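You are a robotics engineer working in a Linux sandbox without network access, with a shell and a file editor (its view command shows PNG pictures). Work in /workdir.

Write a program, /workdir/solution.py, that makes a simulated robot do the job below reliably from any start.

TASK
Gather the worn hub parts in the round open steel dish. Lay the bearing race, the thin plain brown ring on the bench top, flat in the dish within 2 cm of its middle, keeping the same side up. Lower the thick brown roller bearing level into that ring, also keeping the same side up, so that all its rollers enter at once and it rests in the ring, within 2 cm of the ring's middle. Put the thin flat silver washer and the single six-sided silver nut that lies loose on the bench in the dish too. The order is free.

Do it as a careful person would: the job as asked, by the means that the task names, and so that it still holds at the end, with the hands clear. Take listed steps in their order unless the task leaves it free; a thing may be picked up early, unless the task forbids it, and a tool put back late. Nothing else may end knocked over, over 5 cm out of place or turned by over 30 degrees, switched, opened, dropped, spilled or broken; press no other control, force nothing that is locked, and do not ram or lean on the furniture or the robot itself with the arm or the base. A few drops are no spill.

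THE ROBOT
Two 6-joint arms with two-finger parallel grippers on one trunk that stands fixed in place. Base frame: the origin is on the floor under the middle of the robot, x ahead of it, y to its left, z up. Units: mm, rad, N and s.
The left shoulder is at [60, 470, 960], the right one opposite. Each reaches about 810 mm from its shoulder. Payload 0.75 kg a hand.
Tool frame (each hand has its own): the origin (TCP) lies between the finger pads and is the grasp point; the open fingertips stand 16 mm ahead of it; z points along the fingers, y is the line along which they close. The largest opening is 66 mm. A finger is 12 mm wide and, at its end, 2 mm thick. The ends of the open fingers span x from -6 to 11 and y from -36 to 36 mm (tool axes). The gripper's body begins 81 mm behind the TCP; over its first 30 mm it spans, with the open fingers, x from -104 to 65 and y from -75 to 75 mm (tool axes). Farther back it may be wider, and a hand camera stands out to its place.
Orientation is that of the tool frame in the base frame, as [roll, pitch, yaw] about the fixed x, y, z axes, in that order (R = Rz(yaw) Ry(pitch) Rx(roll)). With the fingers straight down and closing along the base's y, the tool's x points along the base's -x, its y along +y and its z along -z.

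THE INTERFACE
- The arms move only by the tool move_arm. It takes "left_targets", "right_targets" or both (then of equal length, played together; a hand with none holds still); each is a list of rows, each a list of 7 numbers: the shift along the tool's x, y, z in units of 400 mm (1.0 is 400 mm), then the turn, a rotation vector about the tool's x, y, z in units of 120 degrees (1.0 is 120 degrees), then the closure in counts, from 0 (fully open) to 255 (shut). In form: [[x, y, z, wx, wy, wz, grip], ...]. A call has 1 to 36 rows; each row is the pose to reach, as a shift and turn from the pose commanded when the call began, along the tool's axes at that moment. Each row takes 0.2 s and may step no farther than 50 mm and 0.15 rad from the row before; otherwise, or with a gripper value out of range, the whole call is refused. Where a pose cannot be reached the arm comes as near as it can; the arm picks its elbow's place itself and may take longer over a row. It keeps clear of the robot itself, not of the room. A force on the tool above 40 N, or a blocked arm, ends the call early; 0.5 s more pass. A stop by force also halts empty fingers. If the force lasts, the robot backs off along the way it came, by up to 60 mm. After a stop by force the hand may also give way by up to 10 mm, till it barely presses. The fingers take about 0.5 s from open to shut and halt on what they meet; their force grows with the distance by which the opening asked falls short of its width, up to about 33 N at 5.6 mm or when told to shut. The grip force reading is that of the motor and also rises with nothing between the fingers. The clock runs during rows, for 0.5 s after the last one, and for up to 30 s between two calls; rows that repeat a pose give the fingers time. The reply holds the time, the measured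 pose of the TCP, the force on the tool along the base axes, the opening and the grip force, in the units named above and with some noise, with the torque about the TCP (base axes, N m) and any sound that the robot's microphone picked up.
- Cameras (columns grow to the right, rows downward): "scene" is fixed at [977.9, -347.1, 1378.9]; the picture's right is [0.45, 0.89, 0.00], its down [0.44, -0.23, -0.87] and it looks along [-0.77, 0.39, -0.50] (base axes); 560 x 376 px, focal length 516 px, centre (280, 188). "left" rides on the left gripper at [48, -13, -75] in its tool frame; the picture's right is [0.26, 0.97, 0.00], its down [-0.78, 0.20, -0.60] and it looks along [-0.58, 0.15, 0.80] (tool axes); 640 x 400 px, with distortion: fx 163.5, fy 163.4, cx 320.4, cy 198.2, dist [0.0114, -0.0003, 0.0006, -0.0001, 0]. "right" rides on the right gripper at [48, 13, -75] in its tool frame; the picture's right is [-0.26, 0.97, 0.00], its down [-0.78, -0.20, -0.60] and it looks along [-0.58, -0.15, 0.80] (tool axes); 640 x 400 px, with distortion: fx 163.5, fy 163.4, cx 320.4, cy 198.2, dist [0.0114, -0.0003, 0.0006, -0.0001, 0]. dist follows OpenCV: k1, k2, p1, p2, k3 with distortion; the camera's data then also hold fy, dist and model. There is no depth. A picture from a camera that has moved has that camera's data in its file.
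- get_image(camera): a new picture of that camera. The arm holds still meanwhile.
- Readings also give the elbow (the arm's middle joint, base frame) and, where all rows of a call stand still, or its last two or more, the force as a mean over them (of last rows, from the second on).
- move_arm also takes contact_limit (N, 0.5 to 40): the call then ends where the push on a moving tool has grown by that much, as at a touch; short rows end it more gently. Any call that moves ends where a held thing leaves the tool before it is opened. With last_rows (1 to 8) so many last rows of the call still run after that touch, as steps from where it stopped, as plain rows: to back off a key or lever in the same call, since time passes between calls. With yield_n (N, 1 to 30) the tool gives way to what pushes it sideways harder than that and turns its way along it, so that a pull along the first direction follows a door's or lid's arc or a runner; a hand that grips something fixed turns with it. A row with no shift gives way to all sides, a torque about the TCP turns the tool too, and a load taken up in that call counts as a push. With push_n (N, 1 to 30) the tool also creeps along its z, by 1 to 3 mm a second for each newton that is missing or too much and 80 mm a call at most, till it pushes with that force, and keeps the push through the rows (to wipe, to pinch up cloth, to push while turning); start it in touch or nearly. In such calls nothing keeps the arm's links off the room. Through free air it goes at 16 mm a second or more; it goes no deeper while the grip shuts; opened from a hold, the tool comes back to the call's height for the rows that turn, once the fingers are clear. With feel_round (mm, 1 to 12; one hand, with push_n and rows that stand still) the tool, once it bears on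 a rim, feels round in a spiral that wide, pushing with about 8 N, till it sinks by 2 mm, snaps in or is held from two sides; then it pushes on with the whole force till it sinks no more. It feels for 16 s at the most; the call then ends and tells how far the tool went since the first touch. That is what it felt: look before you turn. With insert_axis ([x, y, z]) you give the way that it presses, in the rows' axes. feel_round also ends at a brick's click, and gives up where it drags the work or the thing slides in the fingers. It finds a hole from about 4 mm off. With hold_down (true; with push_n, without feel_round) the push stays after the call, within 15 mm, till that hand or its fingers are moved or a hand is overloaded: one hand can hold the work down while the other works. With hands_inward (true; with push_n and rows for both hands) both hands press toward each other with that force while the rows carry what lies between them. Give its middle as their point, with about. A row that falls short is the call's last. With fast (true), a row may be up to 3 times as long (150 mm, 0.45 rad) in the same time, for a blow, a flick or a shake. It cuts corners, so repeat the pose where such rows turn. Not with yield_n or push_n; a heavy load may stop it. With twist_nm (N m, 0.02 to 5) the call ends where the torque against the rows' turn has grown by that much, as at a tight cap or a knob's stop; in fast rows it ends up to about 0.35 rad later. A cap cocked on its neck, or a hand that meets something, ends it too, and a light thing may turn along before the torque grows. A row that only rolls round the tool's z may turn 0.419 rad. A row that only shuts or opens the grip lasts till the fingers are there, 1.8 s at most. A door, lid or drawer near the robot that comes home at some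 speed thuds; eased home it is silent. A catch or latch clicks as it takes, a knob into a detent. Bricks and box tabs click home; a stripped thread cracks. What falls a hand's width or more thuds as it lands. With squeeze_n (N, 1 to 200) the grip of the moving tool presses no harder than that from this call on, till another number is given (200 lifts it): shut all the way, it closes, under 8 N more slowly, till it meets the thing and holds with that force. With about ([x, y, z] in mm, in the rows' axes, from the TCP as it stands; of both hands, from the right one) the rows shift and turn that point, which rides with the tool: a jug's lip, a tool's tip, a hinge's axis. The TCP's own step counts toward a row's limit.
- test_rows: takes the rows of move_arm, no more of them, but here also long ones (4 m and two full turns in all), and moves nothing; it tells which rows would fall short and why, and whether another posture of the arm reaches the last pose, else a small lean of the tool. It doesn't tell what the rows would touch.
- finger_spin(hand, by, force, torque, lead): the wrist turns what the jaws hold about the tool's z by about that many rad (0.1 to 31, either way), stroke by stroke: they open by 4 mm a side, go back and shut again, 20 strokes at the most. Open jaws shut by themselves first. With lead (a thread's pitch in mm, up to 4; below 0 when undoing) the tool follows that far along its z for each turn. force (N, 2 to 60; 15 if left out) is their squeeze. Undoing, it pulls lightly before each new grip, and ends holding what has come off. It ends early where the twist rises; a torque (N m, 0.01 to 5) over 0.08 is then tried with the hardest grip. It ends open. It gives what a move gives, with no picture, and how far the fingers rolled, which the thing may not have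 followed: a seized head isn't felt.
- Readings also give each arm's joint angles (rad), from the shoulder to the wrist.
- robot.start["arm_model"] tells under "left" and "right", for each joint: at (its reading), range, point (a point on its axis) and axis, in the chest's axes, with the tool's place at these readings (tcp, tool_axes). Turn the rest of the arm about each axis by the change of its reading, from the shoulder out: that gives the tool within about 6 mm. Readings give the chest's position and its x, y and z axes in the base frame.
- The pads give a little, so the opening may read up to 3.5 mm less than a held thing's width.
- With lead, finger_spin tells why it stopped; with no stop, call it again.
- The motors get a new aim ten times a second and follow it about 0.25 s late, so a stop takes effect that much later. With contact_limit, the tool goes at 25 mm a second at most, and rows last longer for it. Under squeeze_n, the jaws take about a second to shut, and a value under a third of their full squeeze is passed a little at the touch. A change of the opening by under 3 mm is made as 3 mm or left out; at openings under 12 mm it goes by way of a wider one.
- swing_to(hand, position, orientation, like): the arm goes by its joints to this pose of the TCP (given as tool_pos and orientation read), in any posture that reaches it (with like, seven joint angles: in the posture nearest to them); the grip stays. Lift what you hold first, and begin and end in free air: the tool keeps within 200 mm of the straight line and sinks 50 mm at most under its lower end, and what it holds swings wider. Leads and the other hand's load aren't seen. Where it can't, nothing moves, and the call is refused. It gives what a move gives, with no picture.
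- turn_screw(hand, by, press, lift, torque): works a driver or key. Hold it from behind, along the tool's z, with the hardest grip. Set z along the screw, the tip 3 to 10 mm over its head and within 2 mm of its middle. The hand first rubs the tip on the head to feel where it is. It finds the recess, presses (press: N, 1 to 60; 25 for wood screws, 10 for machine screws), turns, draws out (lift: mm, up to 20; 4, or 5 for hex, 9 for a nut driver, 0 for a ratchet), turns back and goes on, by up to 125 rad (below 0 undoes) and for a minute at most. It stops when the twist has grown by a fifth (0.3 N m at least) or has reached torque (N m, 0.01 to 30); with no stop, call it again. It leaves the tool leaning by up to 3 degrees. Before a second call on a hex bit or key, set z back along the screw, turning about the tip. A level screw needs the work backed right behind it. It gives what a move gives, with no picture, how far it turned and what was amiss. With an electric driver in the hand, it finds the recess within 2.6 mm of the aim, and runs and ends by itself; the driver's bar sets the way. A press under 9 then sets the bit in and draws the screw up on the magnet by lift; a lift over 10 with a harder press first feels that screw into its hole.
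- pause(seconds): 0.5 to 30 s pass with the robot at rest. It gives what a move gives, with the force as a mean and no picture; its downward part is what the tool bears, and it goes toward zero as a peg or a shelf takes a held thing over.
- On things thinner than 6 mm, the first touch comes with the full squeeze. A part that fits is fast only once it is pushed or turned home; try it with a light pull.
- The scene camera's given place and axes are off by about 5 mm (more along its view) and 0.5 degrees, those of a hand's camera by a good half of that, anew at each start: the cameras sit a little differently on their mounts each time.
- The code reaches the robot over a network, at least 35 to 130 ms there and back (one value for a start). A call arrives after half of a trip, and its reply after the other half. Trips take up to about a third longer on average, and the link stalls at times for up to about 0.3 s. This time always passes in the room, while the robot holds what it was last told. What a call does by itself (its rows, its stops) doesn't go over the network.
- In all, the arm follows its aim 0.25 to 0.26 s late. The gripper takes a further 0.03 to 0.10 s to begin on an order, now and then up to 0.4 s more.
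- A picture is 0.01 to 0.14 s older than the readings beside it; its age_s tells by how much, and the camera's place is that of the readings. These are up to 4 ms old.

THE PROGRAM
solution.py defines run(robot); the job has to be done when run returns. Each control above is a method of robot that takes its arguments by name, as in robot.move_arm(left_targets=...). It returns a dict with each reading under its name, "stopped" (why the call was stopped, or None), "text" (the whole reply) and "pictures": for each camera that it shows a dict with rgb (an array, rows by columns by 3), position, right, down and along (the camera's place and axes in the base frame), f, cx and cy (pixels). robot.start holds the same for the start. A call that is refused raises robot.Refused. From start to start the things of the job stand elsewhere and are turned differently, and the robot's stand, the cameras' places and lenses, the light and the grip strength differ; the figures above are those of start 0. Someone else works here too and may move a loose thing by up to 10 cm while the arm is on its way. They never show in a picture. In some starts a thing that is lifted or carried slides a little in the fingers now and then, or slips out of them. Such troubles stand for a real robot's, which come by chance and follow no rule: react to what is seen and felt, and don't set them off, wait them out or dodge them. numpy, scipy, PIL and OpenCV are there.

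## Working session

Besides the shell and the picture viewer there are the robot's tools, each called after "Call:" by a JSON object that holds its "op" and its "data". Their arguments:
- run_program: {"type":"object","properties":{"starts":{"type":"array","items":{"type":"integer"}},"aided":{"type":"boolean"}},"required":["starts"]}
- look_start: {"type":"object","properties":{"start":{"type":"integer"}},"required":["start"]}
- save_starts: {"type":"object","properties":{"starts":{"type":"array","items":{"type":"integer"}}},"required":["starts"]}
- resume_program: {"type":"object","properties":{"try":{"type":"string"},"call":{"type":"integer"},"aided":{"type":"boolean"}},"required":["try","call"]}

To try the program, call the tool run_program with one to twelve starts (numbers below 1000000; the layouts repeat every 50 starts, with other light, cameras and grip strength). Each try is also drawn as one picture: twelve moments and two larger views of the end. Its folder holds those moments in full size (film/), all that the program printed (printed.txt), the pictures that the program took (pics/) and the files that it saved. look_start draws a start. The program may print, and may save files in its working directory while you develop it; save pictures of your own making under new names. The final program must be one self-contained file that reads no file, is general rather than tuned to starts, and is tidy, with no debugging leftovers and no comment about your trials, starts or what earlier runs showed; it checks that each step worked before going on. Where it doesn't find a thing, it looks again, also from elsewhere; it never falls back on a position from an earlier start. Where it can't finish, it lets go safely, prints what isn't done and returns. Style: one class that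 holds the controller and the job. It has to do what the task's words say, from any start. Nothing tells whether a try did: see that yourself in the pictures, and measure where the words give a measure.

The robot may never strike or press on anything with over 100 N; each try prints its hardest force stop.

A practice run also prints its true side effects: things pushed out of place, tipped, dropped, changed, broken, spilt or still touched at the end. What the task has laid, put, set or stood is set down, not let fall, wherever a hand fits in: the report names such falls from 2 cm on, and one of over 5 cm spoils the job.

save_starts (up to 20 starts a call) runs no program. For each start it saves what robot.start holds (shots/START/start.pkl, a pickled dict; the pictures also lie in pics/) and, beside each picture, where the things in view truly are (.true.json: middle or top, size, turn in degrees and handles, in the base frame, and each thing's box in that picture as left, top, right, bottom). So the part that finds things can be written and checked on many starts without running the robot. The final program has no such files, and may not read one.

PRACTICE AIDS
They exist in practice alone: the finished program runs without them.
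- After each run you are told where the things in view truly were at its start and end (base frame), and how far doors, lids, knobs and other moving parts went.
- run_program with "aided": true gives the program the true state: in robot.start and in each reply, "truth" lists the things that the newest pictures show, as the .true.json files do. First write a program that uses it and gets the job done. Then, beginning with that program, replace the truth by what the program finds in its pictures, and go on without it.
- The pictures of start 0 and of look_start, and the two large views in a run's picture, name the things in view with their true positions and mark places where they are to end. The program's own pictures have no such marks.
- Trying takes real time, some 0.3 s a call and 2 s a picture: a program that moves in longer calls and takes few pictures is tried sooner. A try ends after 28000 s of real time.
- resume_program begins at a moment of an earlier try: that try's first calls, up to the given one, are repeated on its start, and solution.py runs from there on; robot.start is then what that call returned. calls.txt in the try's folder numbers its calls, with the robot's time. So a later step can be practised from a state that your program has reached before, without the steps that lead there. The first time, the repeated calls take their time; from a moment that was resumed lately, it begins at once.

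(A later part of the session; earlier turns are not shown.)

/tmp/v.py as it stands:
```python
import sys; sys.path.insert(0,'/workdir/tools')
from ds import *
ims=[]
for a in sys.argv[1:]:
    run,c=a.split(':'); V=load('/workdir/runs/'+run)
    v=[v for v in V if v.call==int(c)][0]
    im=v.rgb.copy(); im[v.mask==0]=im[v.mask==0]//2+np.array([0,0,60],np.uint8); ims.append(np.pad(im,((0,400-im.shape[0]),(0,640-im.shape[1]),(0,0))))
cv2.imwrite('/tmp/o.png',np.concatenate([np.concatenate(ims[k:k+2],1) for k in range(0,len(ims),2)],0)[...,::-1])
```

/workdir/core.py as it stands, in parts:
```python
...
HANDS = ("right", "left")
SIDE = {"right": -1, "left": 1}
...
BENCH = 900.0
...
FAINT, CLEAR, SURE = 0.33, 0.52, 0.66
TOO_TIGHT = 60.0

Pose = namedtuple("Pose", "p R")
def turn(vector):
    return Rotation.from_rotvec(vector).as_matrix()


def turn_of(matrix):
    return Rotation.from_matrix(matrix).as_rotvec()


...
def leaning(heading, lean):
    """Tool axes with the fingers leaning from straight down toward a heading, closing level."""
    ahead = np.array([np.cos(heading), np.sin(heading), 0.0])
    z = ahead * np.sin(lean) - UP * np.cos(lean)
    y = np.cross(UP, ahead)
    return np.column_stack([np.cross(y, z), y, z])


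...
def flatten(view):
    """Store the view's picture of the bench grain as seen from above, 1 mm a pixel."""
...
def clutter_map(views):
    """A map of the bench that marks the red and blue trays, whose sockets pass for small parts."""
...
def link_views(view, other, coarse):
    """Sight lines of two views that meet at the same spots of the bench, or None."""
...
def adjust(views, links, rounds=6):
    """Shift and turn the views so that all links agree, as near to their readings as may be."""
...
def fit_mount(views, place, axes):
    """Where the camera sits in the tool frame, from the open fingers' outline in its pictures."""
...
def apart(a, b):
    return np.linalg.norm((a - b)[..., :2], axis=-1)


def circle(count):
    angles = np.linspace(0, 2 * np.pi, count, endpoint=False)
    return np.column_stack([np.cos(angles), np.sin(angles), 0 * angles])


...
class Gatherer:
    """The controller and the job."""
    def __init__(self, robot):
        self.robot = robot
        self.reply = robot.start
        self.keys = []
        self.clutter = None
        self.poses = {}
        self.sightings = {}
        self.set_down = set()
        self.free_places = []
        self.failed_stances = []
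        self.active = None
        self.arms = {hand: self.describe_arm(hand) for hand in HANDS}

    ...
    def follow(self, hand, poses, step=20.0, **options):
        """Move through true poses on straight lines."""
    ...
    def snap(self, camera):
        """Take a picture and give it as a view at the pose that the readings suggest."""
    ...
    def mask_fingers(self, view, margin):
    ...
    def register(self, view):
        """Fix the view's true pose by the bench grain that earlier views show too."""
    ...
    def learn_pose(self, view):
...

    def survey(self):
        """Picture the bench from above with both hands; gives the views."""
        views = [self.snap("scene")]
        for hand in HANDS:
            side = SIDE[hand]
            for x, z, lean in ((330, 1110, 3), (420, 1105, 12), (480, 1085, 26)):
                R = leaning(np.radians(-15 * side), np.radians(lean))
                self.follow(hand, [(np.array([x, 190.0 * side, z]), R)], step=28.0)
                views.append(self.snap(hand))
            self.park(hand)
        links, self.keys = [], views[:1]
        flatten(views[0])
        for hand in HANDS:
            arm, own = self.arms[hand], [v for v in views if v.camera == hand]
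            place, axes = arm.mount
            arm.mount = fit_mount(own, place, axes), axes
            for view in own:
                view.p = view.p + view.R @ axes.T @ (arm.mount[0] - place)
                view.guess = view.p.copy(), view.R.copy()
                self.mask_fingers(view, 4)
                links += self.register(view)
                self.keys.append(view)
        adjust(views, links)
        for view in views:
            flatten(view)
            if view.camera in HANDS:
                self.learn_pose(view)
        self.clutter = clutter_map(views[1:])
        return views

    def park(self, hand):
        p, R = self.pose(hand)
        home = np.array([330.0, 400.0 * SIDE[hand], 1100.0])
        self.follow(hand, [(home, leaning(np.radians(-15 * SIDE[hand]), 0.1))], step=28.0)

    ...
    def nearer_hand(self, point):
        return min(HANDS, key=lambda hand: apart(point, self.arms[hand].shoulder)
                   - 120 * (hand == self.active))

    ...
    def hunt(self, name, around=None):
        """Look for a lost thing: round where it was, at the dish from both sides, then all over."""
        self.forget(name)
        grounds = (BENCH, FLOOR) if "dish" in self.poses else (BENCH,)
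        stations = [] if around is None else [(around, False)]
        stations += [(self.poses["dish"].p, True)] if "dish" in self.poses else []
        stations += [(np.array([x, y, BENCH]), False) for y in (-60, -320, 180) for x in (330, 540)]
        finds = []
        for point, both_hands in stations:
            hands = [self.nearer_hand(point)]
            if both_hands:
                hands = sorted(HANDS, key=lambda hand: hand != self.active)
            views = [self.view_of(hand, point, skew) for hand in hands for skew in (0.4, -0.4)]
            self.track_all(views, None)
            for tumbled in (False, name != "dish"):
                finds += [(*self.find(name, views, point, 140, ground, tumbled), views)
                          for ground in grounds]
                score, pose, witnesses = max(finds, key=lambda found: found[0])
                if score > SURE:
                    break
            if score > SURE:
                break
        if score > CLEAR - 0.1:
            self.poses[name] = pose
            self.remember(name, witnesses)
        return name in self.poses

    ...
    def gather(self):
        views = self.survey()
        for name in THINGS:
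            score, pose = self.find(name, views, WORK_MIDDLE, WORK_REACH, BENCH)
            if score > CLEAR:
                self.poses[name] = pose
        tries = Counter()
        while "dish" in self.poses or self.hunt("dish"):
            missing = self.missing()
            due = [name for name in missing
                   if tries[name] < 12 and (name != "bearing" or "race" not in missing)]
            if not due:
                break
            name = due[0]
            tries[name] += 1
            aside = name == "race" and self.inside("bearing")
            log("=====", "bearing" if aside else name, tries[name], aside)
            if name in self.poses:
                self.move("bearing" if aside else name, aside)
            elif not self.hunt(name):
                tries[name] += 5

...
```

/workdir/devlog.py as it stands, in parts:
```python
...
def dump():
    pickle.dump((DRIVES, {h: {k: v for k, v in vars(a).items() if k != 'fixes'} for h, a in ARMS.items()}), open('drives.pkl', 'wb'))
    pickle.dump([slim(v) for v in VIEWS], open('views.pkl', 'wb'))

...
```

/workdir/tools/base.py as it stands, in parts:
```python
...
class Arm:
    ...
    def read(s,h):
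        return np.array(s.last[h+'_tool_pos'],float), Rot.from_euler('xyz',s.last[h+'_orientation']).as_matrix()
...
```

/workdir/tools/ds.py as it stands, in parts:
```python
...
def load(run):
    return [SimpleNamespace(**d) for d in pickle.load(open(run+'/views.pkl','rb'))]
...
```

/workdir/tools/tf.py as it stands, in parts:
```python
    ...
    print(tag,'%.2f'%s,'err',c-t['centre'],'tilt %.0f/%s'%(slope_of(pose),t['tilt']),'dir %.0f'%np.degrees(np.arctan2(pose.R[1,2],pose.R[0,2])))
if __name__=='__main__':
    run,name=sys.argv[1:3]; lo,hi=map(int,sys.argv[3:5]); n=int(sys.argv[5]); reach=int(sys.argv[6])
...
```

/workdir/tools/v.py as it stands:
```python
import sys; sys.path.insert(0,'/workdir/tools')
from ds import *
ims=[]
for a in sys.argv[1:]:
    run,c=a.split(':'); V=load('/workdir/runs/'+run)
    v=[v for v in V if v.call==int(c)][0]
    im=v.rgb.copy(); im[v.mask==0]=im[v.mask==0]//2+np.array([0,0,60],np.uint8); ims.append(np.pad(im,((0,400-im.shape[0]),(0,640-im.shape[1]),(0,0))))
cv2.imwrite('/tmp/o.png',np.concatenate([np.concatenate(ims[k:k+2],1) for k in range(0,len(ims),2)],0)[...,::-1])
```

View /workdir/runs/035_start205/film.png

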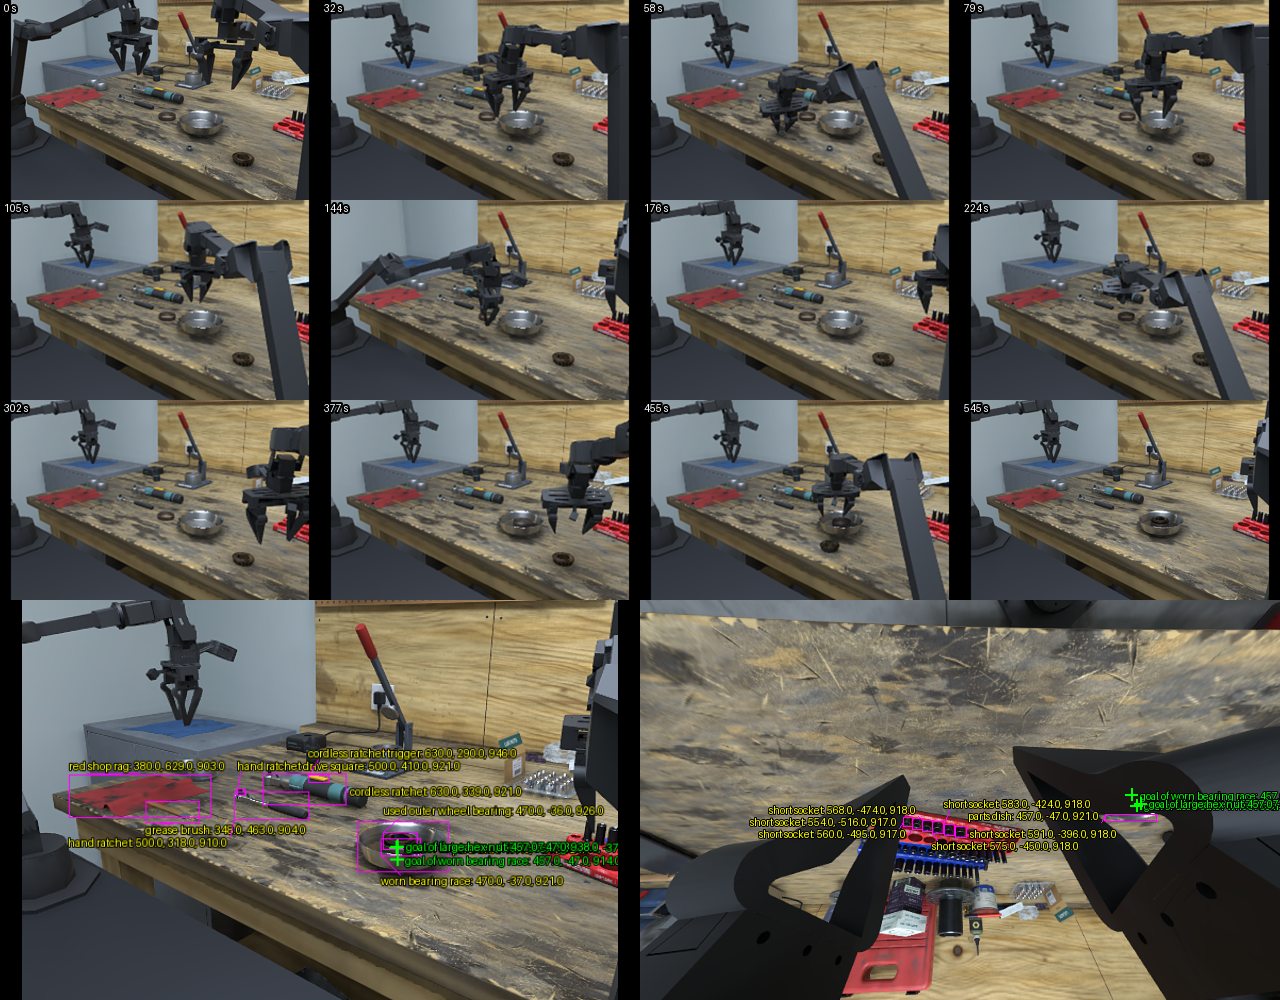

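```bash
cd /workdir && cat tools/ds.py; python3 - <<'E'
import sys; sys.path.insert(0,'/workdir/tools')
from ds import *
V=load('/workdir/runs/035_start205')
for v in V[:7]:
    print(v.call,v.camera,getattr(v,'support',None),(v.p-v.guess[0]).round(1),np.degrees(turn_of(v.R@v.guess[1].T)).round(1))
E
python3 tools/v.py 035_start205:1 035_start205:3 035_start205:5 035_start205:10 035_start205:12 035_start205:14
```

```text
import pickle, sys, glob, numpy as np, cv2
from types import SimpleNamespace
sys.path.insert(0,'/workdir')
from core import *
import core; core.log=lambda *a:None
NAMES=dict(race='worn bearing race',bearing='used outer wheel bearing',washer='flat washer',nut='large hex nut',dish='parts dish')
def load(run):
    return [SimpleNamespace(**d) for d in pickle.load(open(run+'/views.pkl','rb'))]
def crop(v,c,z,half,step):
    n=int(2*half/step)
    g=plane_grid(np.array(c[:2])-half,(n,n),step,z)
    uv=project(v,g)
    im=cv2.remap(v.rgb,uv,None,cv2.INTER_CUBIC)
    return im
1 scene None [-7.6 -1.   8.2] [ 0.1  0.6 -0.5]
3 right 770 [19.2 -0.1  8.3] [ 0.3  3.3 -5.4]
5 right 1120 [20.5 -1.3  7.3] [ 1.3  3.5 -5.4]
7 right 1086 [21.3 -2.1  4.8] [ 2.4  3.7 -5.5]
10 left 1067 [16.9  1.8  0.8] [ 2.6 -5.6 -2.1]
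12 left 99 [-22.    3.6 -32.3] [-1.1 -5.4  3.7]
14 left 392 [-32.6   1.3 -28.7] [-0.4 -6.7  3.5]
```

View /tmp/o.png

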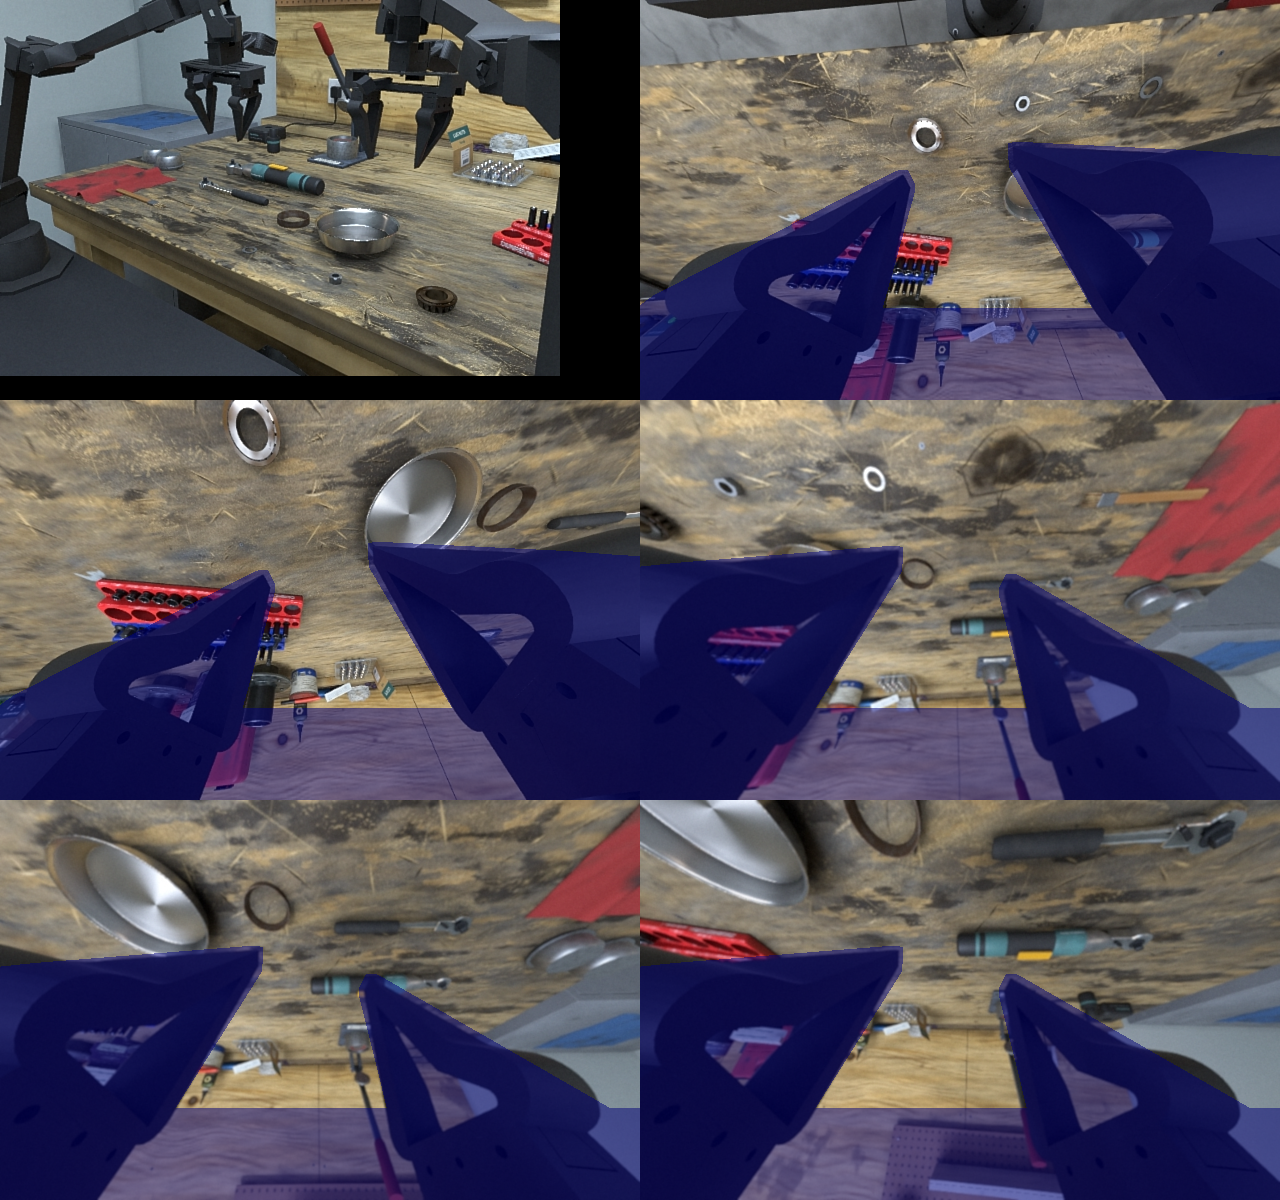

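```bash
cd /workdir && python3 - <<'E'
import sys; sys.path.insert(0,'/workdir/tools')
from ds import *
S=[];C=[];D=[];names=[]
for r in sorted(glob.glob('/workdir/runs/0[123]*_start*')):
    if int(r.split('/')[-1][:3])<15: continue
    try: V=load(r)[:7]
    except Exception as e: continue
    if len(V)<7 or V[0].camera!='scene': continue
    if r.split('start')[1] in [n.split('start')[1] for n in names]: continue
    names.append(r)
    S.append([v.support for v in V[1:]])
    c=np.array([np.r_[v.guess[1].T@(v.p-v.guess[0]),np.degrees(turn_of(v.guess[1].T@v.R))] for v in V[1:]]); C.append(c)
S=np.array(S);C=np.array(C)
print(len(S)); print('support pct',np.percentile(S,[0,2,5,25,50],axis=0).round())
print('shift',np.percentile(np.linalg.norm(C[...,:3],axis=-1),[50,90,97,100],axis=0).round(1))
print('rot',np.percentile(np.linalg.norm(C[...,3:],axis=-1),[50,90,97,100],axis=0).round(1))
d=np.concatenate([C[:,1:3]-C[:,0:2],C[:,4:6]-C[:,3:5]],1)
print('dshift',np.percentile(np.linalg.norm(d[...,:3],axis=-1),[50,90,97,100],axis=0).round(1))
print('drot',np.percentile(np.linalg.norm(d[...,3:],axis=-1),[50,90,97,100],axis=0).round(1))
for k in np.argsort(S.min(1))[:6]: print(names[k][-14:],S[k])
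E
sed 's/  */ /g' runs/035_start206/out.txt | grep -E "=====|HUNT|plan|closed|SOUND" | sed 's/array//' | cut -c1-110
```

```text
55
support pct [[   0.  412.  621.  386.   99.  392.]
 [   9.  673.  632.  477.  886.  847.]
 [ 217.  714.  784.  578.  903. 1010.]
 [ 388.  940. 1052.  947. 1456. 1422.]
 [ 575. 1178. 1178. 1225. 1659. 1602.]]
shift [[ 4.1  3.3  3.2  3.4  3.3  3.3]
 [ 6.4  5.8  5.6  5.6  5.2  5. ]
 [ 7.3  6.7  6.7  9.   7.9  7.1]
 [20.9 21.8 22.  17.  39.2 43.4]]
rot [[3.1 3.  3.  3.6 3.6 3.5]
 [5.2 5.5 6.1 6.3 6.4 6.7]
 [6.  6.  6.4 6.5 6.9 7.7]
 [6.4 6.6 7.1 6.8 7.2 8. ]]
dshift [[ 1.   1.1  1.   1. ]
 [ 1.6  2.1  1.6  2. ]
 [ 2.   2.3  2.5  3.2]
 [ 4.7  7.6 52.5 20.3]]
drot [[0.3 0.6 0.4 0.7]
 [0.6 1.3 0.8 1.6]
 [0.8 1.6 1.  1.9]
 [1.  2.  6.5 2.2]]
ns/019_start75 [   0  728  954  468  897 1145]
s/035_start209 [  0 412 736 386 905 837]
s/035_start205 [ 770 1120 1086 1067   99  392]
uns/016_start4 [ 109  755 1100  824 2042 1791]
ns/015_start22 [ 263 1089 1168 1359 1793 1489]
s/025_start151 [ 274  672  623  856 1498 1411]
 ===== washer 1 False
 plan washer 6.06 ('right', ([6., 6.]), '0.2 5.8')
 closed 24.60 9.50 [ 4.9 -1.6 1.4]
 ===== nut 1 False
 plan nut 8.24 ('right', ([20., 20.]), '0.5 7.7')
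 closed 17.80 33.30 [0.1 0.3 1. ]
 ===== race 1 False
 plan race 3.82 ('right', ([20., 20.]), '0.5 3.3')
 closed 5.70 32.30 [1.6 0.6 0.3]
 ===== bearing 1 False
 plan bearing 0.68 ('right', ([13., 13.]), '0.3 0.3')
 closed 55.40 33.00 [ 0.7 0.2 -0.5]
 HUNT bearing [ 504.5 -143.5 922.4] 21 TRUE [500.0, -141.0, 930.0] 19 [909.0, 950.0]
 ===== bearing 2 False
 plan bearing 1.20 ('right', ([6., 6.]), '0.6 0.6')
 closed 60.10 33.10 [-0.5 1.1 -0.7]
 HUNT bearing [ 505.6 -143. 922.1] 18 TRUE [502.0, -141.0, 929.0] 17 [911.0, 947.0]
 ===== bearing 3 False
 plan bearing 5.73 ('right', ([27., 27.]), '5.0 0.7')
 closed 55.00 33.10 [-0.1 0. -0.2]
```

```bash
cd /workdir && sed -n '/===== bearing 1/,$p' runs/035_start206/out.txt | grep -vE "find (dish|washer|nut)| look " | sed 's/  */ /g; s/array//' | cut -c1-130 | grep -vE "find bearing 140" | head -75
```

```text
 ===== bearing 1 False
 plan bearing 0.68 ('right', ([13., 13.]), '0.3 0.3')
 76 t132 r to [ 449.3 -416.5 1019.5] err [-1.8 1.1 -1.9] [-0. 0.1 0.1] el 1.79 F [14 2 1] w 65.9 0.0
 find bearing 7 0.77 [ 462.2 -414.4 900. ] 0.00
 78 t135 r to [ 462.6 -414.3 956.4] err [ 0.2 -0.6 0.8] [-0.2 0.1 0.3] el 1.87 F [ 2 -1 7] w 65.9 0.1
 find bearing 7 0.74 [ 462.1 -414.2 900. ] 0.00
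 81 t139 r to [ 462.4 -414.1 928.4] err [ 0.6 -0. -0. ] [-0.1 0.1 0.3] el 1.92 F [ 2 -1 7] w 65.9 0.0
 closed 55.40 33.00 [ 0.7 0.2 -0.5]
 84 t144 r to [ 473.2 -305.8 989.4] err [ 1.4 -3.4 -1. ] [ 0.1 -0.1 -0.1] el 1.64 F [-15 -7 -6] w 55.2 32.2
 85 t148 r to [ 490. -125.4 989.4] err [-0.6 0.5 0.4] [ 0.1 -0.1 -0.1] el 1.05 F [-18 -15 -9] w 55.2 32.3
 grip bearing 0.77 [-1.1 -0.5 1. ] [-2.4 0.3 0. ]
 find race 7 0.74 [ 489.6 -125.9 914. ] 0.00
 87 t150 r nu [ 491. -125.6 988.4] err [ 0.1 1. -1.4] [-0.3 0.4 0.1] el 1.05 F [4 4 6] w 55.2 32.2
 STOP 88 move_arm stopped in row 4 (right hand): the held thing left the tool; the commanded pose is now the measured one
 88 t152 r to [ 491. -125.6 959.9] err [ 1.5 -0. 2. ] [0.2 0. 0.3] el 1.14 F [-4 -4 -2] w 0.0 22.8
 90 t156 r to [ 482.4 -134.3 1049.3] err [ 2.4 -1. -2.7] [-0.4 -0. -0.2] el 0.93 F [ 3 3 -7] w 65.9 0.0
 92 t159 r to [ 459.5 -161.9 1040. ] err [ 0.7 0.4 -2.5] [-0.1 0.6 -0.2] el 1.17 F [19 14 7] w 65.9 0.2
 94 t162 r to [ 446.7 -146. 1040. ] err [-1. 0.6 -0.9] [0.1 0.2 0.2] el 1.19 F [-14 -14 -9] w 65.9 0.1
 find race 7 0.24 [ 495.3 -131.8 914. ] 0.00
 find race 125 0.57 [ 500.3 -141.1 914. ] 0.00
 find race 125 0.22 [ 399.5 -197.1 900. ] 0.00
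 96 t173 r to [ 457.6 -174.1 1040. ] err [ 0.2 -0.3 -1.3] [ 0.1 -0. -0. ] el 1.21 F [-16 -11 -8] w 65.9 0.1
 98 t177 r to [ 446.1 -159.4 1040. ] err [-0.7 -0.2 -0. ] [0.1 0. 0.2] el 1.22 F [-14 -12 -8] w 65.9 0.1
 100 t181 r to [ 330. -400. 1100.] err [ 0.2 1.7 -0.1] [-0.3 -0.2 -0.1] el 1.80 F [12 5 6] w 65.9 0.1
 101 t186 l to [ 404.1 -50.7 1040. ] err [-0.6 -2. -0.3] [0.1 0.2 0. ] el 0.79 F [-12 24 -9] w 65.9 0.0
 103 t189 l to [ 435.3 -28.6 1040. ] err [0.8 0.5 1.1] [-0.2 -0.1 0.3] el 0.83 F [-18 18 -8] w 65.9 0.1
 find race 7 0.45 [ 500.4 -140.8 914. ] 0.00
 find race 125 0.55 [ 500.5 -140.9 914. ] 0.00
 find race 125 0.26 [459. -94.5 900. ] 0.00
 HUNT bearing [ 504.5 -143.5 922.4] 21 TRUE [500.0, -141.0, 930.0] 19 [909.0, 950.0]
 ===== bearing 2 False
 plan bearing 1.20 ('right', ([6., 6.]), '0.6 0.6')
 105 t207 l to [ 330. 400. 1100.] err [ 0.6 -0.1 1.9] [ 0.2 0.3 -0.1] el 1.78 F [12 -4 6] w 65.9 0.0
 106 t210 r to [ 472.9 -131.4 1033.1] err [-1.8 1. 0.7] [0.2 0.2 0.4] el 1.06 F [-15 -17 -8] w 65.9 0.1
 find race 7 0.26 [ 496.1 -133.2 914. ] 0.00
 find race 125 0.57 [ 500.4 -141. 914. ] 0.00
 find race 125 0.15 [425.6 -49.6 900. ] 0.00
 find bearing 7 0.75 [ 504.4 -143.5 922.5] 20.63
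 108 t214 r to [ 488.7 -134. 975.2] err [-0.1 -1.9 0.1] [ 0.1 0.2 -0.4] el 1.18 F [3 4 6] w 65.9 0.0
 find race 7 0.45 [ 500.3 -141. 914. ] 0.00
 find race 125 0.54 [ 500.3 -141.1 914. ] 0.00
 find race 125 0.16 [446.1 -46.1 900. ] 0.00
 find bearing 7 0.76 [ 504.2 -143.5 922.5] 20.36
 111 t218 r to [ 497.3 -138.6 949. ] err [ 0.2 0.5 -0.1] [-0.1 0.1 -0. ] el 1.21 F [2 4 7] w 65.9 0.0
 closed 60.10 33.10 [-0.5 1.1 -0.7]
 115 t230 r to [ 472.8 -129.7 1045.5] err [ 0.9 0.3 -1.6] [-0.1 0.2 -0.3] el 0.98 F [ 0 -2 -9] w 65.9 0.1
 117 t234 r to [ 470.9 -180.4 1040. ] err [-0.7 0.2 1.2] [ 0. -0.2 -0. ] el 1.19 F [-18 -9 -9] w 65.9 0.0
 119 t238 r to [ 459. -164.2 1040. ] err [0.8 0. 0.6] [-0. 0.1 0.4] el 1.19 F [-8 -6 -3] w 65.9 0.0
 find race 7 0.33 [ 499.2 -137. 914. ] 0.00
 find race 125 0.60 [ 500.9 -142.5 914. ] 0.00
 find race 125 0.18 [ 400.1 -198.2 900. ] 0.00
 121 t249 r to [ 457.2 -173.5 1040. ] err [0.3 0.4 0.3] [ 0.2 -0.3 -0.3] el 1.21 F [-16 -10 -7] w 65.9 0.1
 123 t253 r to [ 445.7 -158.7 1040. ] err [0. 0.3 0.7] [-0. 0.1 0.1] el 1.21 F [-13 -11 -7] w 65.9 0.2
 125 t257 r to [ 330. -400. 1100.] err [-0.2 -0.9 1.9] [-0.1 -0.1 0.1] el 1.79 F [12 5 6] w 65.9 0.0
 126 t262 l to [ 404. -50.4 1040. ] err [-1.1 -0.1 -0. ] [-0.2 0.3 -0.2] el 0.82 F [-13 24 -9] w 65.9 0.0
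 128 t266 l to [ 435.2 -28.3 1040. ] err [ 1.4 -0.1 1.8] [-0.1 -0.4 -0.1] el 0.81 F [-5 5 1] w 65.9 0.2
 find race 7 0.56 [ 501. -142.4 914. ] 0.00
 130 t279 l to [ 292.6 -15.8 1040. ] err [-0.2 -1.5 -1.3] [-0.3 -0.1 -0.1] el 1.07 F [ 4 -7 -5] w 65.9 0.0
 132 t283 l to [ 316.2 -3.7 1040. ] err [ 0. -0.5 0.7] [-0.2 -0. 0.2] el 1.07 F [-12 17 -8] w 65.9 0.1
 134 t289 l to [ 457.5 2.7 1040. ] err [ 2.3 -1.1 0.2] [ 0.1 -0.1 0.2] el 0.79 F [-15 21 -10] w 65.9 0.1
 136 t293 l to [ 485.7 28.2 1040. ] err [ 0.8 -0.8 1.7] [-0.1 -0.1 0.3] el 0.81 F [-19 14 -8] w 65.9 0.2
 find race 7 0.36 [ 501.5 -143.1 914. ] 0.00
 find race 125 0.36 [ 501.6 -143.3 914. ] 0.00
 find race 125 0.18 [464.2 -88.2 900. ] 0.00
 138 t304 l to [ 330. 400. 1100.] err [-3.4 -0.3 0.6] [ 0.2 -0.1 0.2] el 1.80 F [11 -3 5] w 65.9 0.0
 139 t306 r to [ 304.8 -336.5 1040. ] err [-0.8 0.2 -0.6] [-0.2 0.2 -0.1] el 1.96 F [0 0 7] w 65.9 0.1
 141 t310 r to [ 302.7 -332.7 1040. ] err [ 0.6 -0.5 -1.2] [ 0.2 -0.3 0.2] el 1.96 F [-7 -4 -5] w 65.9 0.0
 143 t314 r to [ 503.8 -337.9 1040. ] err [1.1 0.3 0.7] [-0. 0.1 -0.1] el 1.29 F [-18 -4 -9] w 65.9 0.1
 145 t318 r to [ 500.1 -325.9 1040. ] err [ 0.1 0.6 -1. ] [-0.1 -0.1 0. ] el 1.32 F [-17 -6 -8] w 65.9 0.0
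 find race 7 0.36 [ 501. -142.2 914. ] 0.00
 find race 125 0.34 [ 504.3 -122.1 914. ] 0.00
 find race 125 0.18 [ 482. -187. 900.] 0.00
 147 t323 r to [ 330. -400. 1100.] err [-1.8 -1.8 -2.7] [-0.1 -0.3 0. ] el 1.82 F [12 4 6] w 65.9 0.1
 148 t326 l to [ 307.9 200.5 1040. ] err [0.1 0.1 1.3] [-0.1 0. 0.1] el 1.66 F [-8 9 -4] w 65.9 0.1
 150 t330 l to [ 311.1 203.5 1040. ] err [-0. -0. -0.5] [-0. 0.2 -0.1] el 1.66 F [-6 5 -2] w 65.9 0.0
```

```bash
cd /workdir && python3 - <<'E'
s=open('core.py').read()
def rep(a,b):
    global s
    assert s.count(a)==1,(s.count(a),a)
    s=s.replace(a,b)
a=s.index('    def survey(self):'); b=s.index('    def park(self, hand):')
s=s[:a]+'''    def register_widely(self, view):
        """Register a view of an arm that is not yet known well, from several first guesses."""
        (p, R), results = view.guess, []
        starts = [(p + key.p - key.guess[0], R @ key.guess[1].T @ key.R)
                  for key in self.keys if key.camera == view.camera][-1:]
        starts += [(p, R)] + [(p, turn(0.08 * axis) @ R) for axis in circle(6)]
        for view.p, view.R in starts:
            links = self.register(view)
            results.append((view.support, view.p, view.R, links))
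            if view.support > FIRM:
                break
        view.support, view.p, view.R, links = max(results, key=lambda result: result[0])
        flatten(view)
        return links

    def tie_in(self, views):
        """Make keys of those views that the bench grain fixes, the firm ones first; gives links."""
        links, loose = [], list(views)
        for least in (FIRM, FIRM / 2):
            waiting, loose = loose, []
            for view in waiting:
                own_links = self.register_widely(view)
                if view.support > least:
                    links += own_links
                    self.keys.append(view)
                else:
                    loose.append(view)
        return links

    def sweep(self, hand, y):
        """Picture the bench along a line, and find the camera's place on the hand."""
        arm, views = self.arms[hand], []
        for x, z, lean in ((330, 1110, 3), (420, 1105, 12), (480, 1085, 26)):
            R = leaning(np.radians(-15 * SIDE[hand]), np.radians(lean))
            self.follow(hand, [(np.array([x, y, z], float), R)], step=28.0)
            views.append(self.snap(hand))
        self.park(hand)
        place, axes = arm.mount
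        arm.mount = fit_mount(views, place, axes), axes
        for view in views:
            view.p = view.p + view.R @ axes.T @ (arm.mount[0] - place)
            view.guess = view.p.copy(), view.R.copy()
            self.mask_fingers(view, 4)
        return views

    def survey(self):
        """Picture the bench from above and learn both arms' true poses; gives the views."""
        links, self.keys = [], [self.snap("scene")]
        flatten(self.keys[0])
        for y in (190, 260, 120):
            sweeps = [self.sweep(hand, y * SIDE[hand]) for hand in HANDS if hand not in self.hands]
            for views in sweeps:
                links += self.tie_in(views)
            self.hands = [hand for hand in HANDS if any(key.camera == hand for key in self.keys)]
        adjust(self.keys, links)
        for view in self.keys:
            flatten(view)
            if view.camera in HANDS:
                self.learn_pose(view)
        self.clutter = clutter_map(self.keys[1:])
        return list(self.keys)

'''+s[b:]
rep('''TOO_TIGHT = 60.0
''','''FIRM, TOO_TIGHT = 400, 60.0
''')
rep('''        self.active = None
        self.arms''','''        self.hands = []
        self.active = None
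        self.arms''')
rep('''        return min(HANDS, key=lambda hand: apart(point, self.arms[hand].shoulder)''','''        return min(self.hands, key=lambda hand: apart(point, self.arms[hand].shoulder)''')
rep('''hands = sorted(HANDS, key=lambda hand: hand != self.active)''','''hands = sorted(self.hands, key=lambda hand: hand != self.active)''')
rep('''        for hand in HANDS:
            for side in thing.sides:''','''        for hand in self.hands:
            for side in thing.sides:''')
rep('''        while "dish" in self.poses or self.hunt("dish"):''','''        while self.hands and ("dish" in self.poses or self.hunt("dish")):''')
open('core.py','w').write(s)
E
cat > tools/tsurvey.py <<'E'
import sys,time; sys.path.insert(0,'/workdir/tools')
from ds import *
def redo(run,extra=0,seed=0):
    V=load(run)[:7]; ref=[(v.p.copy(),v.R.copy()) for v in V]; rng=np.random.default_rng(seed)
    g=Gatherer.__new__(Gatherer)
    T={h:(lambda a:turn(a/np.linalg.norm(a)*np.radians(extra)))(rng.normal(size=3)) for h in HANDS}
    for v in V:
        if v.camera in HANDS: v.guess=(v.guess[0],v.guess[1]@T[v.camera])
        v.p,v.R=v.guess[0].copy(),v.guess[1].copy()
    g.keys=[V[0]]; flatten(V[0]); sup=[]
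    reg=g.register
    def r(view):
        l=reg(view); k=[id(x) for x in V].index(id(view)); sup.append((k,view.support,np.degrees(np.linalg.norm(turn_of(view.R.T@ref[k][1]))),np.linalg.norm(view.p-ref[k][0]))); return l
    g.register=r
    t=time.process_time(); links=g.tie_in(V[1:4])+g.tie_in(V[4:7]); adjust(g.keys,links)
    return V,g,ref,sup,time.process_time()-t
if __name__=='__main__':
    extra=float(sys.argv[1]); false=[]
    for run in sys.argv[2:]:
        V,g,ref,sup,t=redo('/workdir/runs/'+run,extra)
        print(run,len(g.keys),'t%.1f'%t,[v.support for v in V[1:]],'regs',len(sup),'dp',np.array([np.linalg.norm(v.p-r[0]) for v,r in zip(V,ref)]).round(0),'corr',np.array([np.linalg.norm(v.p-v.guess[0]) for v in V]).round(0))
        false+=[s[1] for s in sup if (s[2]>3 or s[3]>15) and '205' not in run]
    print('false',sorted(false)[::-1][:20],len(false))
E
python3 tools/tsurvey.py 0 035_start205 019_start75 035_start209 016_start4 015_start22 025_start151 035_start200; python3 tools/tsurvey.py 5 019_start75 035_start209 016_start4 015_start22 025_start151 035_start200 035_start201 035_start202 035_start203 035_start204 035_start206 035_start207 035_start208
```

```text
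035_start205 7 t4.7 [770, 1119, 1104, 1035, 1253, 1209] regs 6 dp [ 9. 15. 17. 18. 20. 37. 43.] corr [4. 7. 7. 6. 6. 4. 4.]
019_start75 6 t11.6 [101, 228, 984, 1024, 2558, 2119] regs 39 dp [0. 5. 1. 1. 1. 1. 1.] corr [4. 4. 5. 5. 4. 4. 4.]
035_start209 1 t12.3 [0, 0, 0, 0, 0, 0] regs 84 dp [0. 4. 3. 2. 1. 1. 1.] corr [0. 0. 0. 0. 0. 0. 0.]
016_start4 6 t14.9 [115, 313, 876, 654, 2004, 1795] regs 39 dp [ 1. 11.  1.  1.  1.  0.  0.] corr [ 5. 11.  2.  3.  4.  4.  4.]
015_start22 7 t8.1 [979, 515, 1027, 1360, 1769, 1492] regs 13 dp [0. 0. 0. 0. 0. 0. 0.] corr [4. 3. 3. 3. 2. 2. 3.]
025_start151 7 t11.3 [298, 672, 614, 817, 1495, 1424] regs 33 dp [1. 0. 0. 0. 0. 0. 0.] corr [2. 4. 4. 3. 1. 1. 1.]
035_start200 7 t5.1 [686, 1327, 1199, 964, 1908, 1448] regs 6 dp [0. 0. 0. 0. 0. 0. 0.] corr [5. 4. 3. 3. 2. 2. 2.]
false [1908, 1495, 1448, 1424, 964, 817, 0, 0, 0, 0, 0, 0, 0, 0, 0, 0, 0, 0, 0, 0] 81
019_start75 6 t12.5 [0, 229, 983, 1025, 2549, 2114] regs 39 dp [1. 5. 1. 1. 1. 1. 1.] corr [4. 0. 5. 5. 4. 4. 4.]
035_start209 1 t12.8 [12, 0, 0, 0, 0, 0] regs 84 dp [0. 5. 3. 2. 1. 1. 1.] corr [0. 5. 0. 0. 0. 0. 0.]
016_start4 6 t15.0 [116, 313, 877, 654, 2004, 1792] regs 39 dp [ 1. 11.  1.  1.  1.  0.  0.] corr [ 5. 11.  2.  2.  4.  4.  4.]
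015_start22 7 t8.4 [979, 516, 1027, 1363, 1789, 1477] regs 13 dp [1. 0. 0. 0. 0. 0. 0.] corr [4. 3. 3. 3. 2. 2. 3.]
025_start151 7 t12.1 [300, 670, 624, 858, 1467, 1415] regs 33 dp [1. 0. 0. 0. 0. 0. 0.] corr [2. 4. 3. 3. 1. 2. 1.]
035_start200 7 t5.1 [685, 1325, 1194, 944, 1907, 1456] regs 6 dp [1. 0. 0. 0. 0. 0. 0.] corr [5. 4. 3. 3. 2. 2. 2.]
035_start201 7 t7.9 [974, 491, 970, 1294, 1690, 1377] regs 13 dp [1. 0. 0. 0. 0. 0. 0.] corr [5. 4. 3. 3. 3. 2. 2.]
035_start202 7 t15.7 [299, 1010, 1064, 1765, 1816, 1619] regs 33 dp [1. 0. 0. 0. 0. 0. 0.] corr [3. 2. 2. 1. 4. 4. 4.]
035_start203 7 t8.9 [1033, 405, 895, 1688, 1668, 1536] regs 13 dp [1. 0. 0. 0. 0. 0. 0.] corr [4. 2. 2. 2. 3. 3. 3.]
035_start204 7 t9.6 [1318, 595, 1070, 626, 1908, 1710] regs 13 dp [0. 0. 0. 0. 0. 0. 0.] corr [3. 1. 1. 1. 4. 3. 3.]
035_start206 7 t10.3 [1037, 524, 1122, 1402, 1647, 1647] regs 13 dp [1. 0. 0. 0. 0. 0. 0.] corr [2. 2. 2. 2. 2. 2. 2.]
035_start207 7 t17.1 [309, 959, 1062, 1538, 1836, 1734] regs 33 dp [1. 0. 0. 0. 0. 0. 0.] corr [5. 3. 2. 1. 7. 7. 7.]
035_start208 7 t5.9 [727, 1134, 1098, 1238, 1542, 1413] regs 6 dp [0. 0. 0. 0. 0. 0. 0.] corr [2. 4. 3. 3. 6. 5. 5.]
false [1907, 1690, 1467, 1456, 1415, 1377, 1294, 1064, 1062, 1010, 974, 970, 959, 944, 858, 491, 331, 331, 330, 330] 188
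```

```bash
cd /workdir && cat > tools/tlinks.py <<'E'
import sys,time,itertools; sys.path.insert(0,'/workdir/tools')
from ds import *
cv2.setNumThreads(1)
def runs():
    seen={}
    for r in sorted(glob.glob('/workdir/runs/0[123]*_start*')):
        if int(r.split('/')[-1][:3])>=15 and os.path.exists(r+'/views.pkl'): seen[r.split('start')[1]]=r
    return list(seen.values())
import os
def one(run):
    V=load(run)[:7]
    if len(V)<7 or '205' in run: return []
    ref=[(v.p.copy(),v.R.copy()) for v in V]; out=[]
    for mode in ('guess','final'):
        for v,r in zip(V,ref):
            v.p,v.R=v.guess if mode=='guess' else r; flatten(v)
        for v,r in zip(V,ref): v.p,v.R=r
        for i,j in itertools.combinations(range(7),2):
            l=link_views(V[j],V[i],True)
            n=0;e=0
            if l:
                n=len(l[0][1]); sp=[v.p+(r@v.R.T)*((BENCH-v.p[2])/(r@v.R.T)[:,2])[:,None] for v,r in l]; e=np.median(np.linalg.norm(sp[0]-sp[1],axis=1))
            out.append((run[-13:],mode,i,j,n,e))
    return out
if __name__=='__main__':
    from multiprocessing import Pool
    R=sum(Pool(2).map(one,runs()),[]); pickle.dump(R,open('/tmp/links.pkl','wb'))
    for mode in ('guess','final'):
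        print(mode)
        for i,j in itertools.combinations(range(7),2):
            r=[x for x in R if x[1:4]==(mode,i,j)]
            t=[x[4] if x[5]<3 else 0 for x in r]; f=[x[4] for x in r if x[5]>=3]
            print(i,j,'true',np.percentile(t,[0,5,25,50]).round(),'false',len(f),max(f,default=0))
E
time python3 tools/tlinks.py
```

```text
guess
0 1 true [  0.  60. 180. 257.] false 0 0
0 2 true [  0.  67. 160. 252.] false 0 0
0 3 true [  0.  12. 124. 178.] false 0 0
0 4 true [  0.  25. 150. 212.] false 0 0
0 5 true [  0.   0. 102. 180.] false 1 71
0 6 true [  0.   0.  86. 140.] false 0 0
1 2 true [211. 245. 280. 323.] false 0 0
1 3 true [ 72.  82.  99. 124.] false 0 0
1 4 true [  0.  26. 118. 174.] false 3 16
1 5 true [ 0.  0. 40. 66.] false 4 12
1 6 true [ 0.  0. 12. 40.] false 4 11
2 3 true [268. 284. 311. 329.] false 0 0
2 4 true [ 0. 28. 58. 90.] false 2 12
2 5 true [  0.  57. 142. 191.] false 2 13
2 6 true [ 0. 15. 63. 89.] false 2 11
3 4 true [ 0.  0. 32. 64.] false 1 11
3 5 true [  0.  16.  64. 110.] false 2 16
3 6 true [  0.  58. 122. 161.] false 2 14
4 5 true [249. 268. 292. 317.] false 0 0
4 6 true [ 90. 110. 134. 144.] false 0 0
5 6 true [282. 291. 318. 332.] false 0 0
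final
0 1 true [  0. 102. 192. 280.] false 0 0
0 2 true [  0.  80. 174. 274.] false 0 0
0 3 true [  0.  23. 143. 191.] false 0 0
0 4 true [  0.  25. 168. 224.] false 0 0
0 5 true [  0.  11. 128. 201.] false 1 64
0 6 true [  0.   0. 113. 148.] false 0 0
1 2 true [224. 256. 295. 322.] false 0 0
1 3 true [ 66.  79.  96. 126.] false 0 0
1 4 true [ 65.  76. 179. 212.] false 0 0
1 5 true [ 25.  48.  80. 110.] false 0 0
1 6 true [13. 18. 40. 75.] false 0 0
2 3 true [251. 277. 300. 314.] false 0 0
2 4 true [ 25.  76.  97. 122.] false 0 0
2 5 true [142. 177. 202. 244.] false 0 0
2 6 true [ 66.  84. 102. 130.] false 0 0
3 4 true [29. 33. 68. 84.] false 0 0
3 5 true [ 91.  94. 120. 135.] false 0 0
3 6 true [144. 172. 197. 220.] false 0 0
4 5 true [255. 268. 298. 322.] false 0 0
4 6 true [105. 108. 125. 145.] false 0 0
5 6 true [283. 286. 309. 326.] false 0 0
real	0m55.533s
user	1m45.064s
sys	0m2.738s
```

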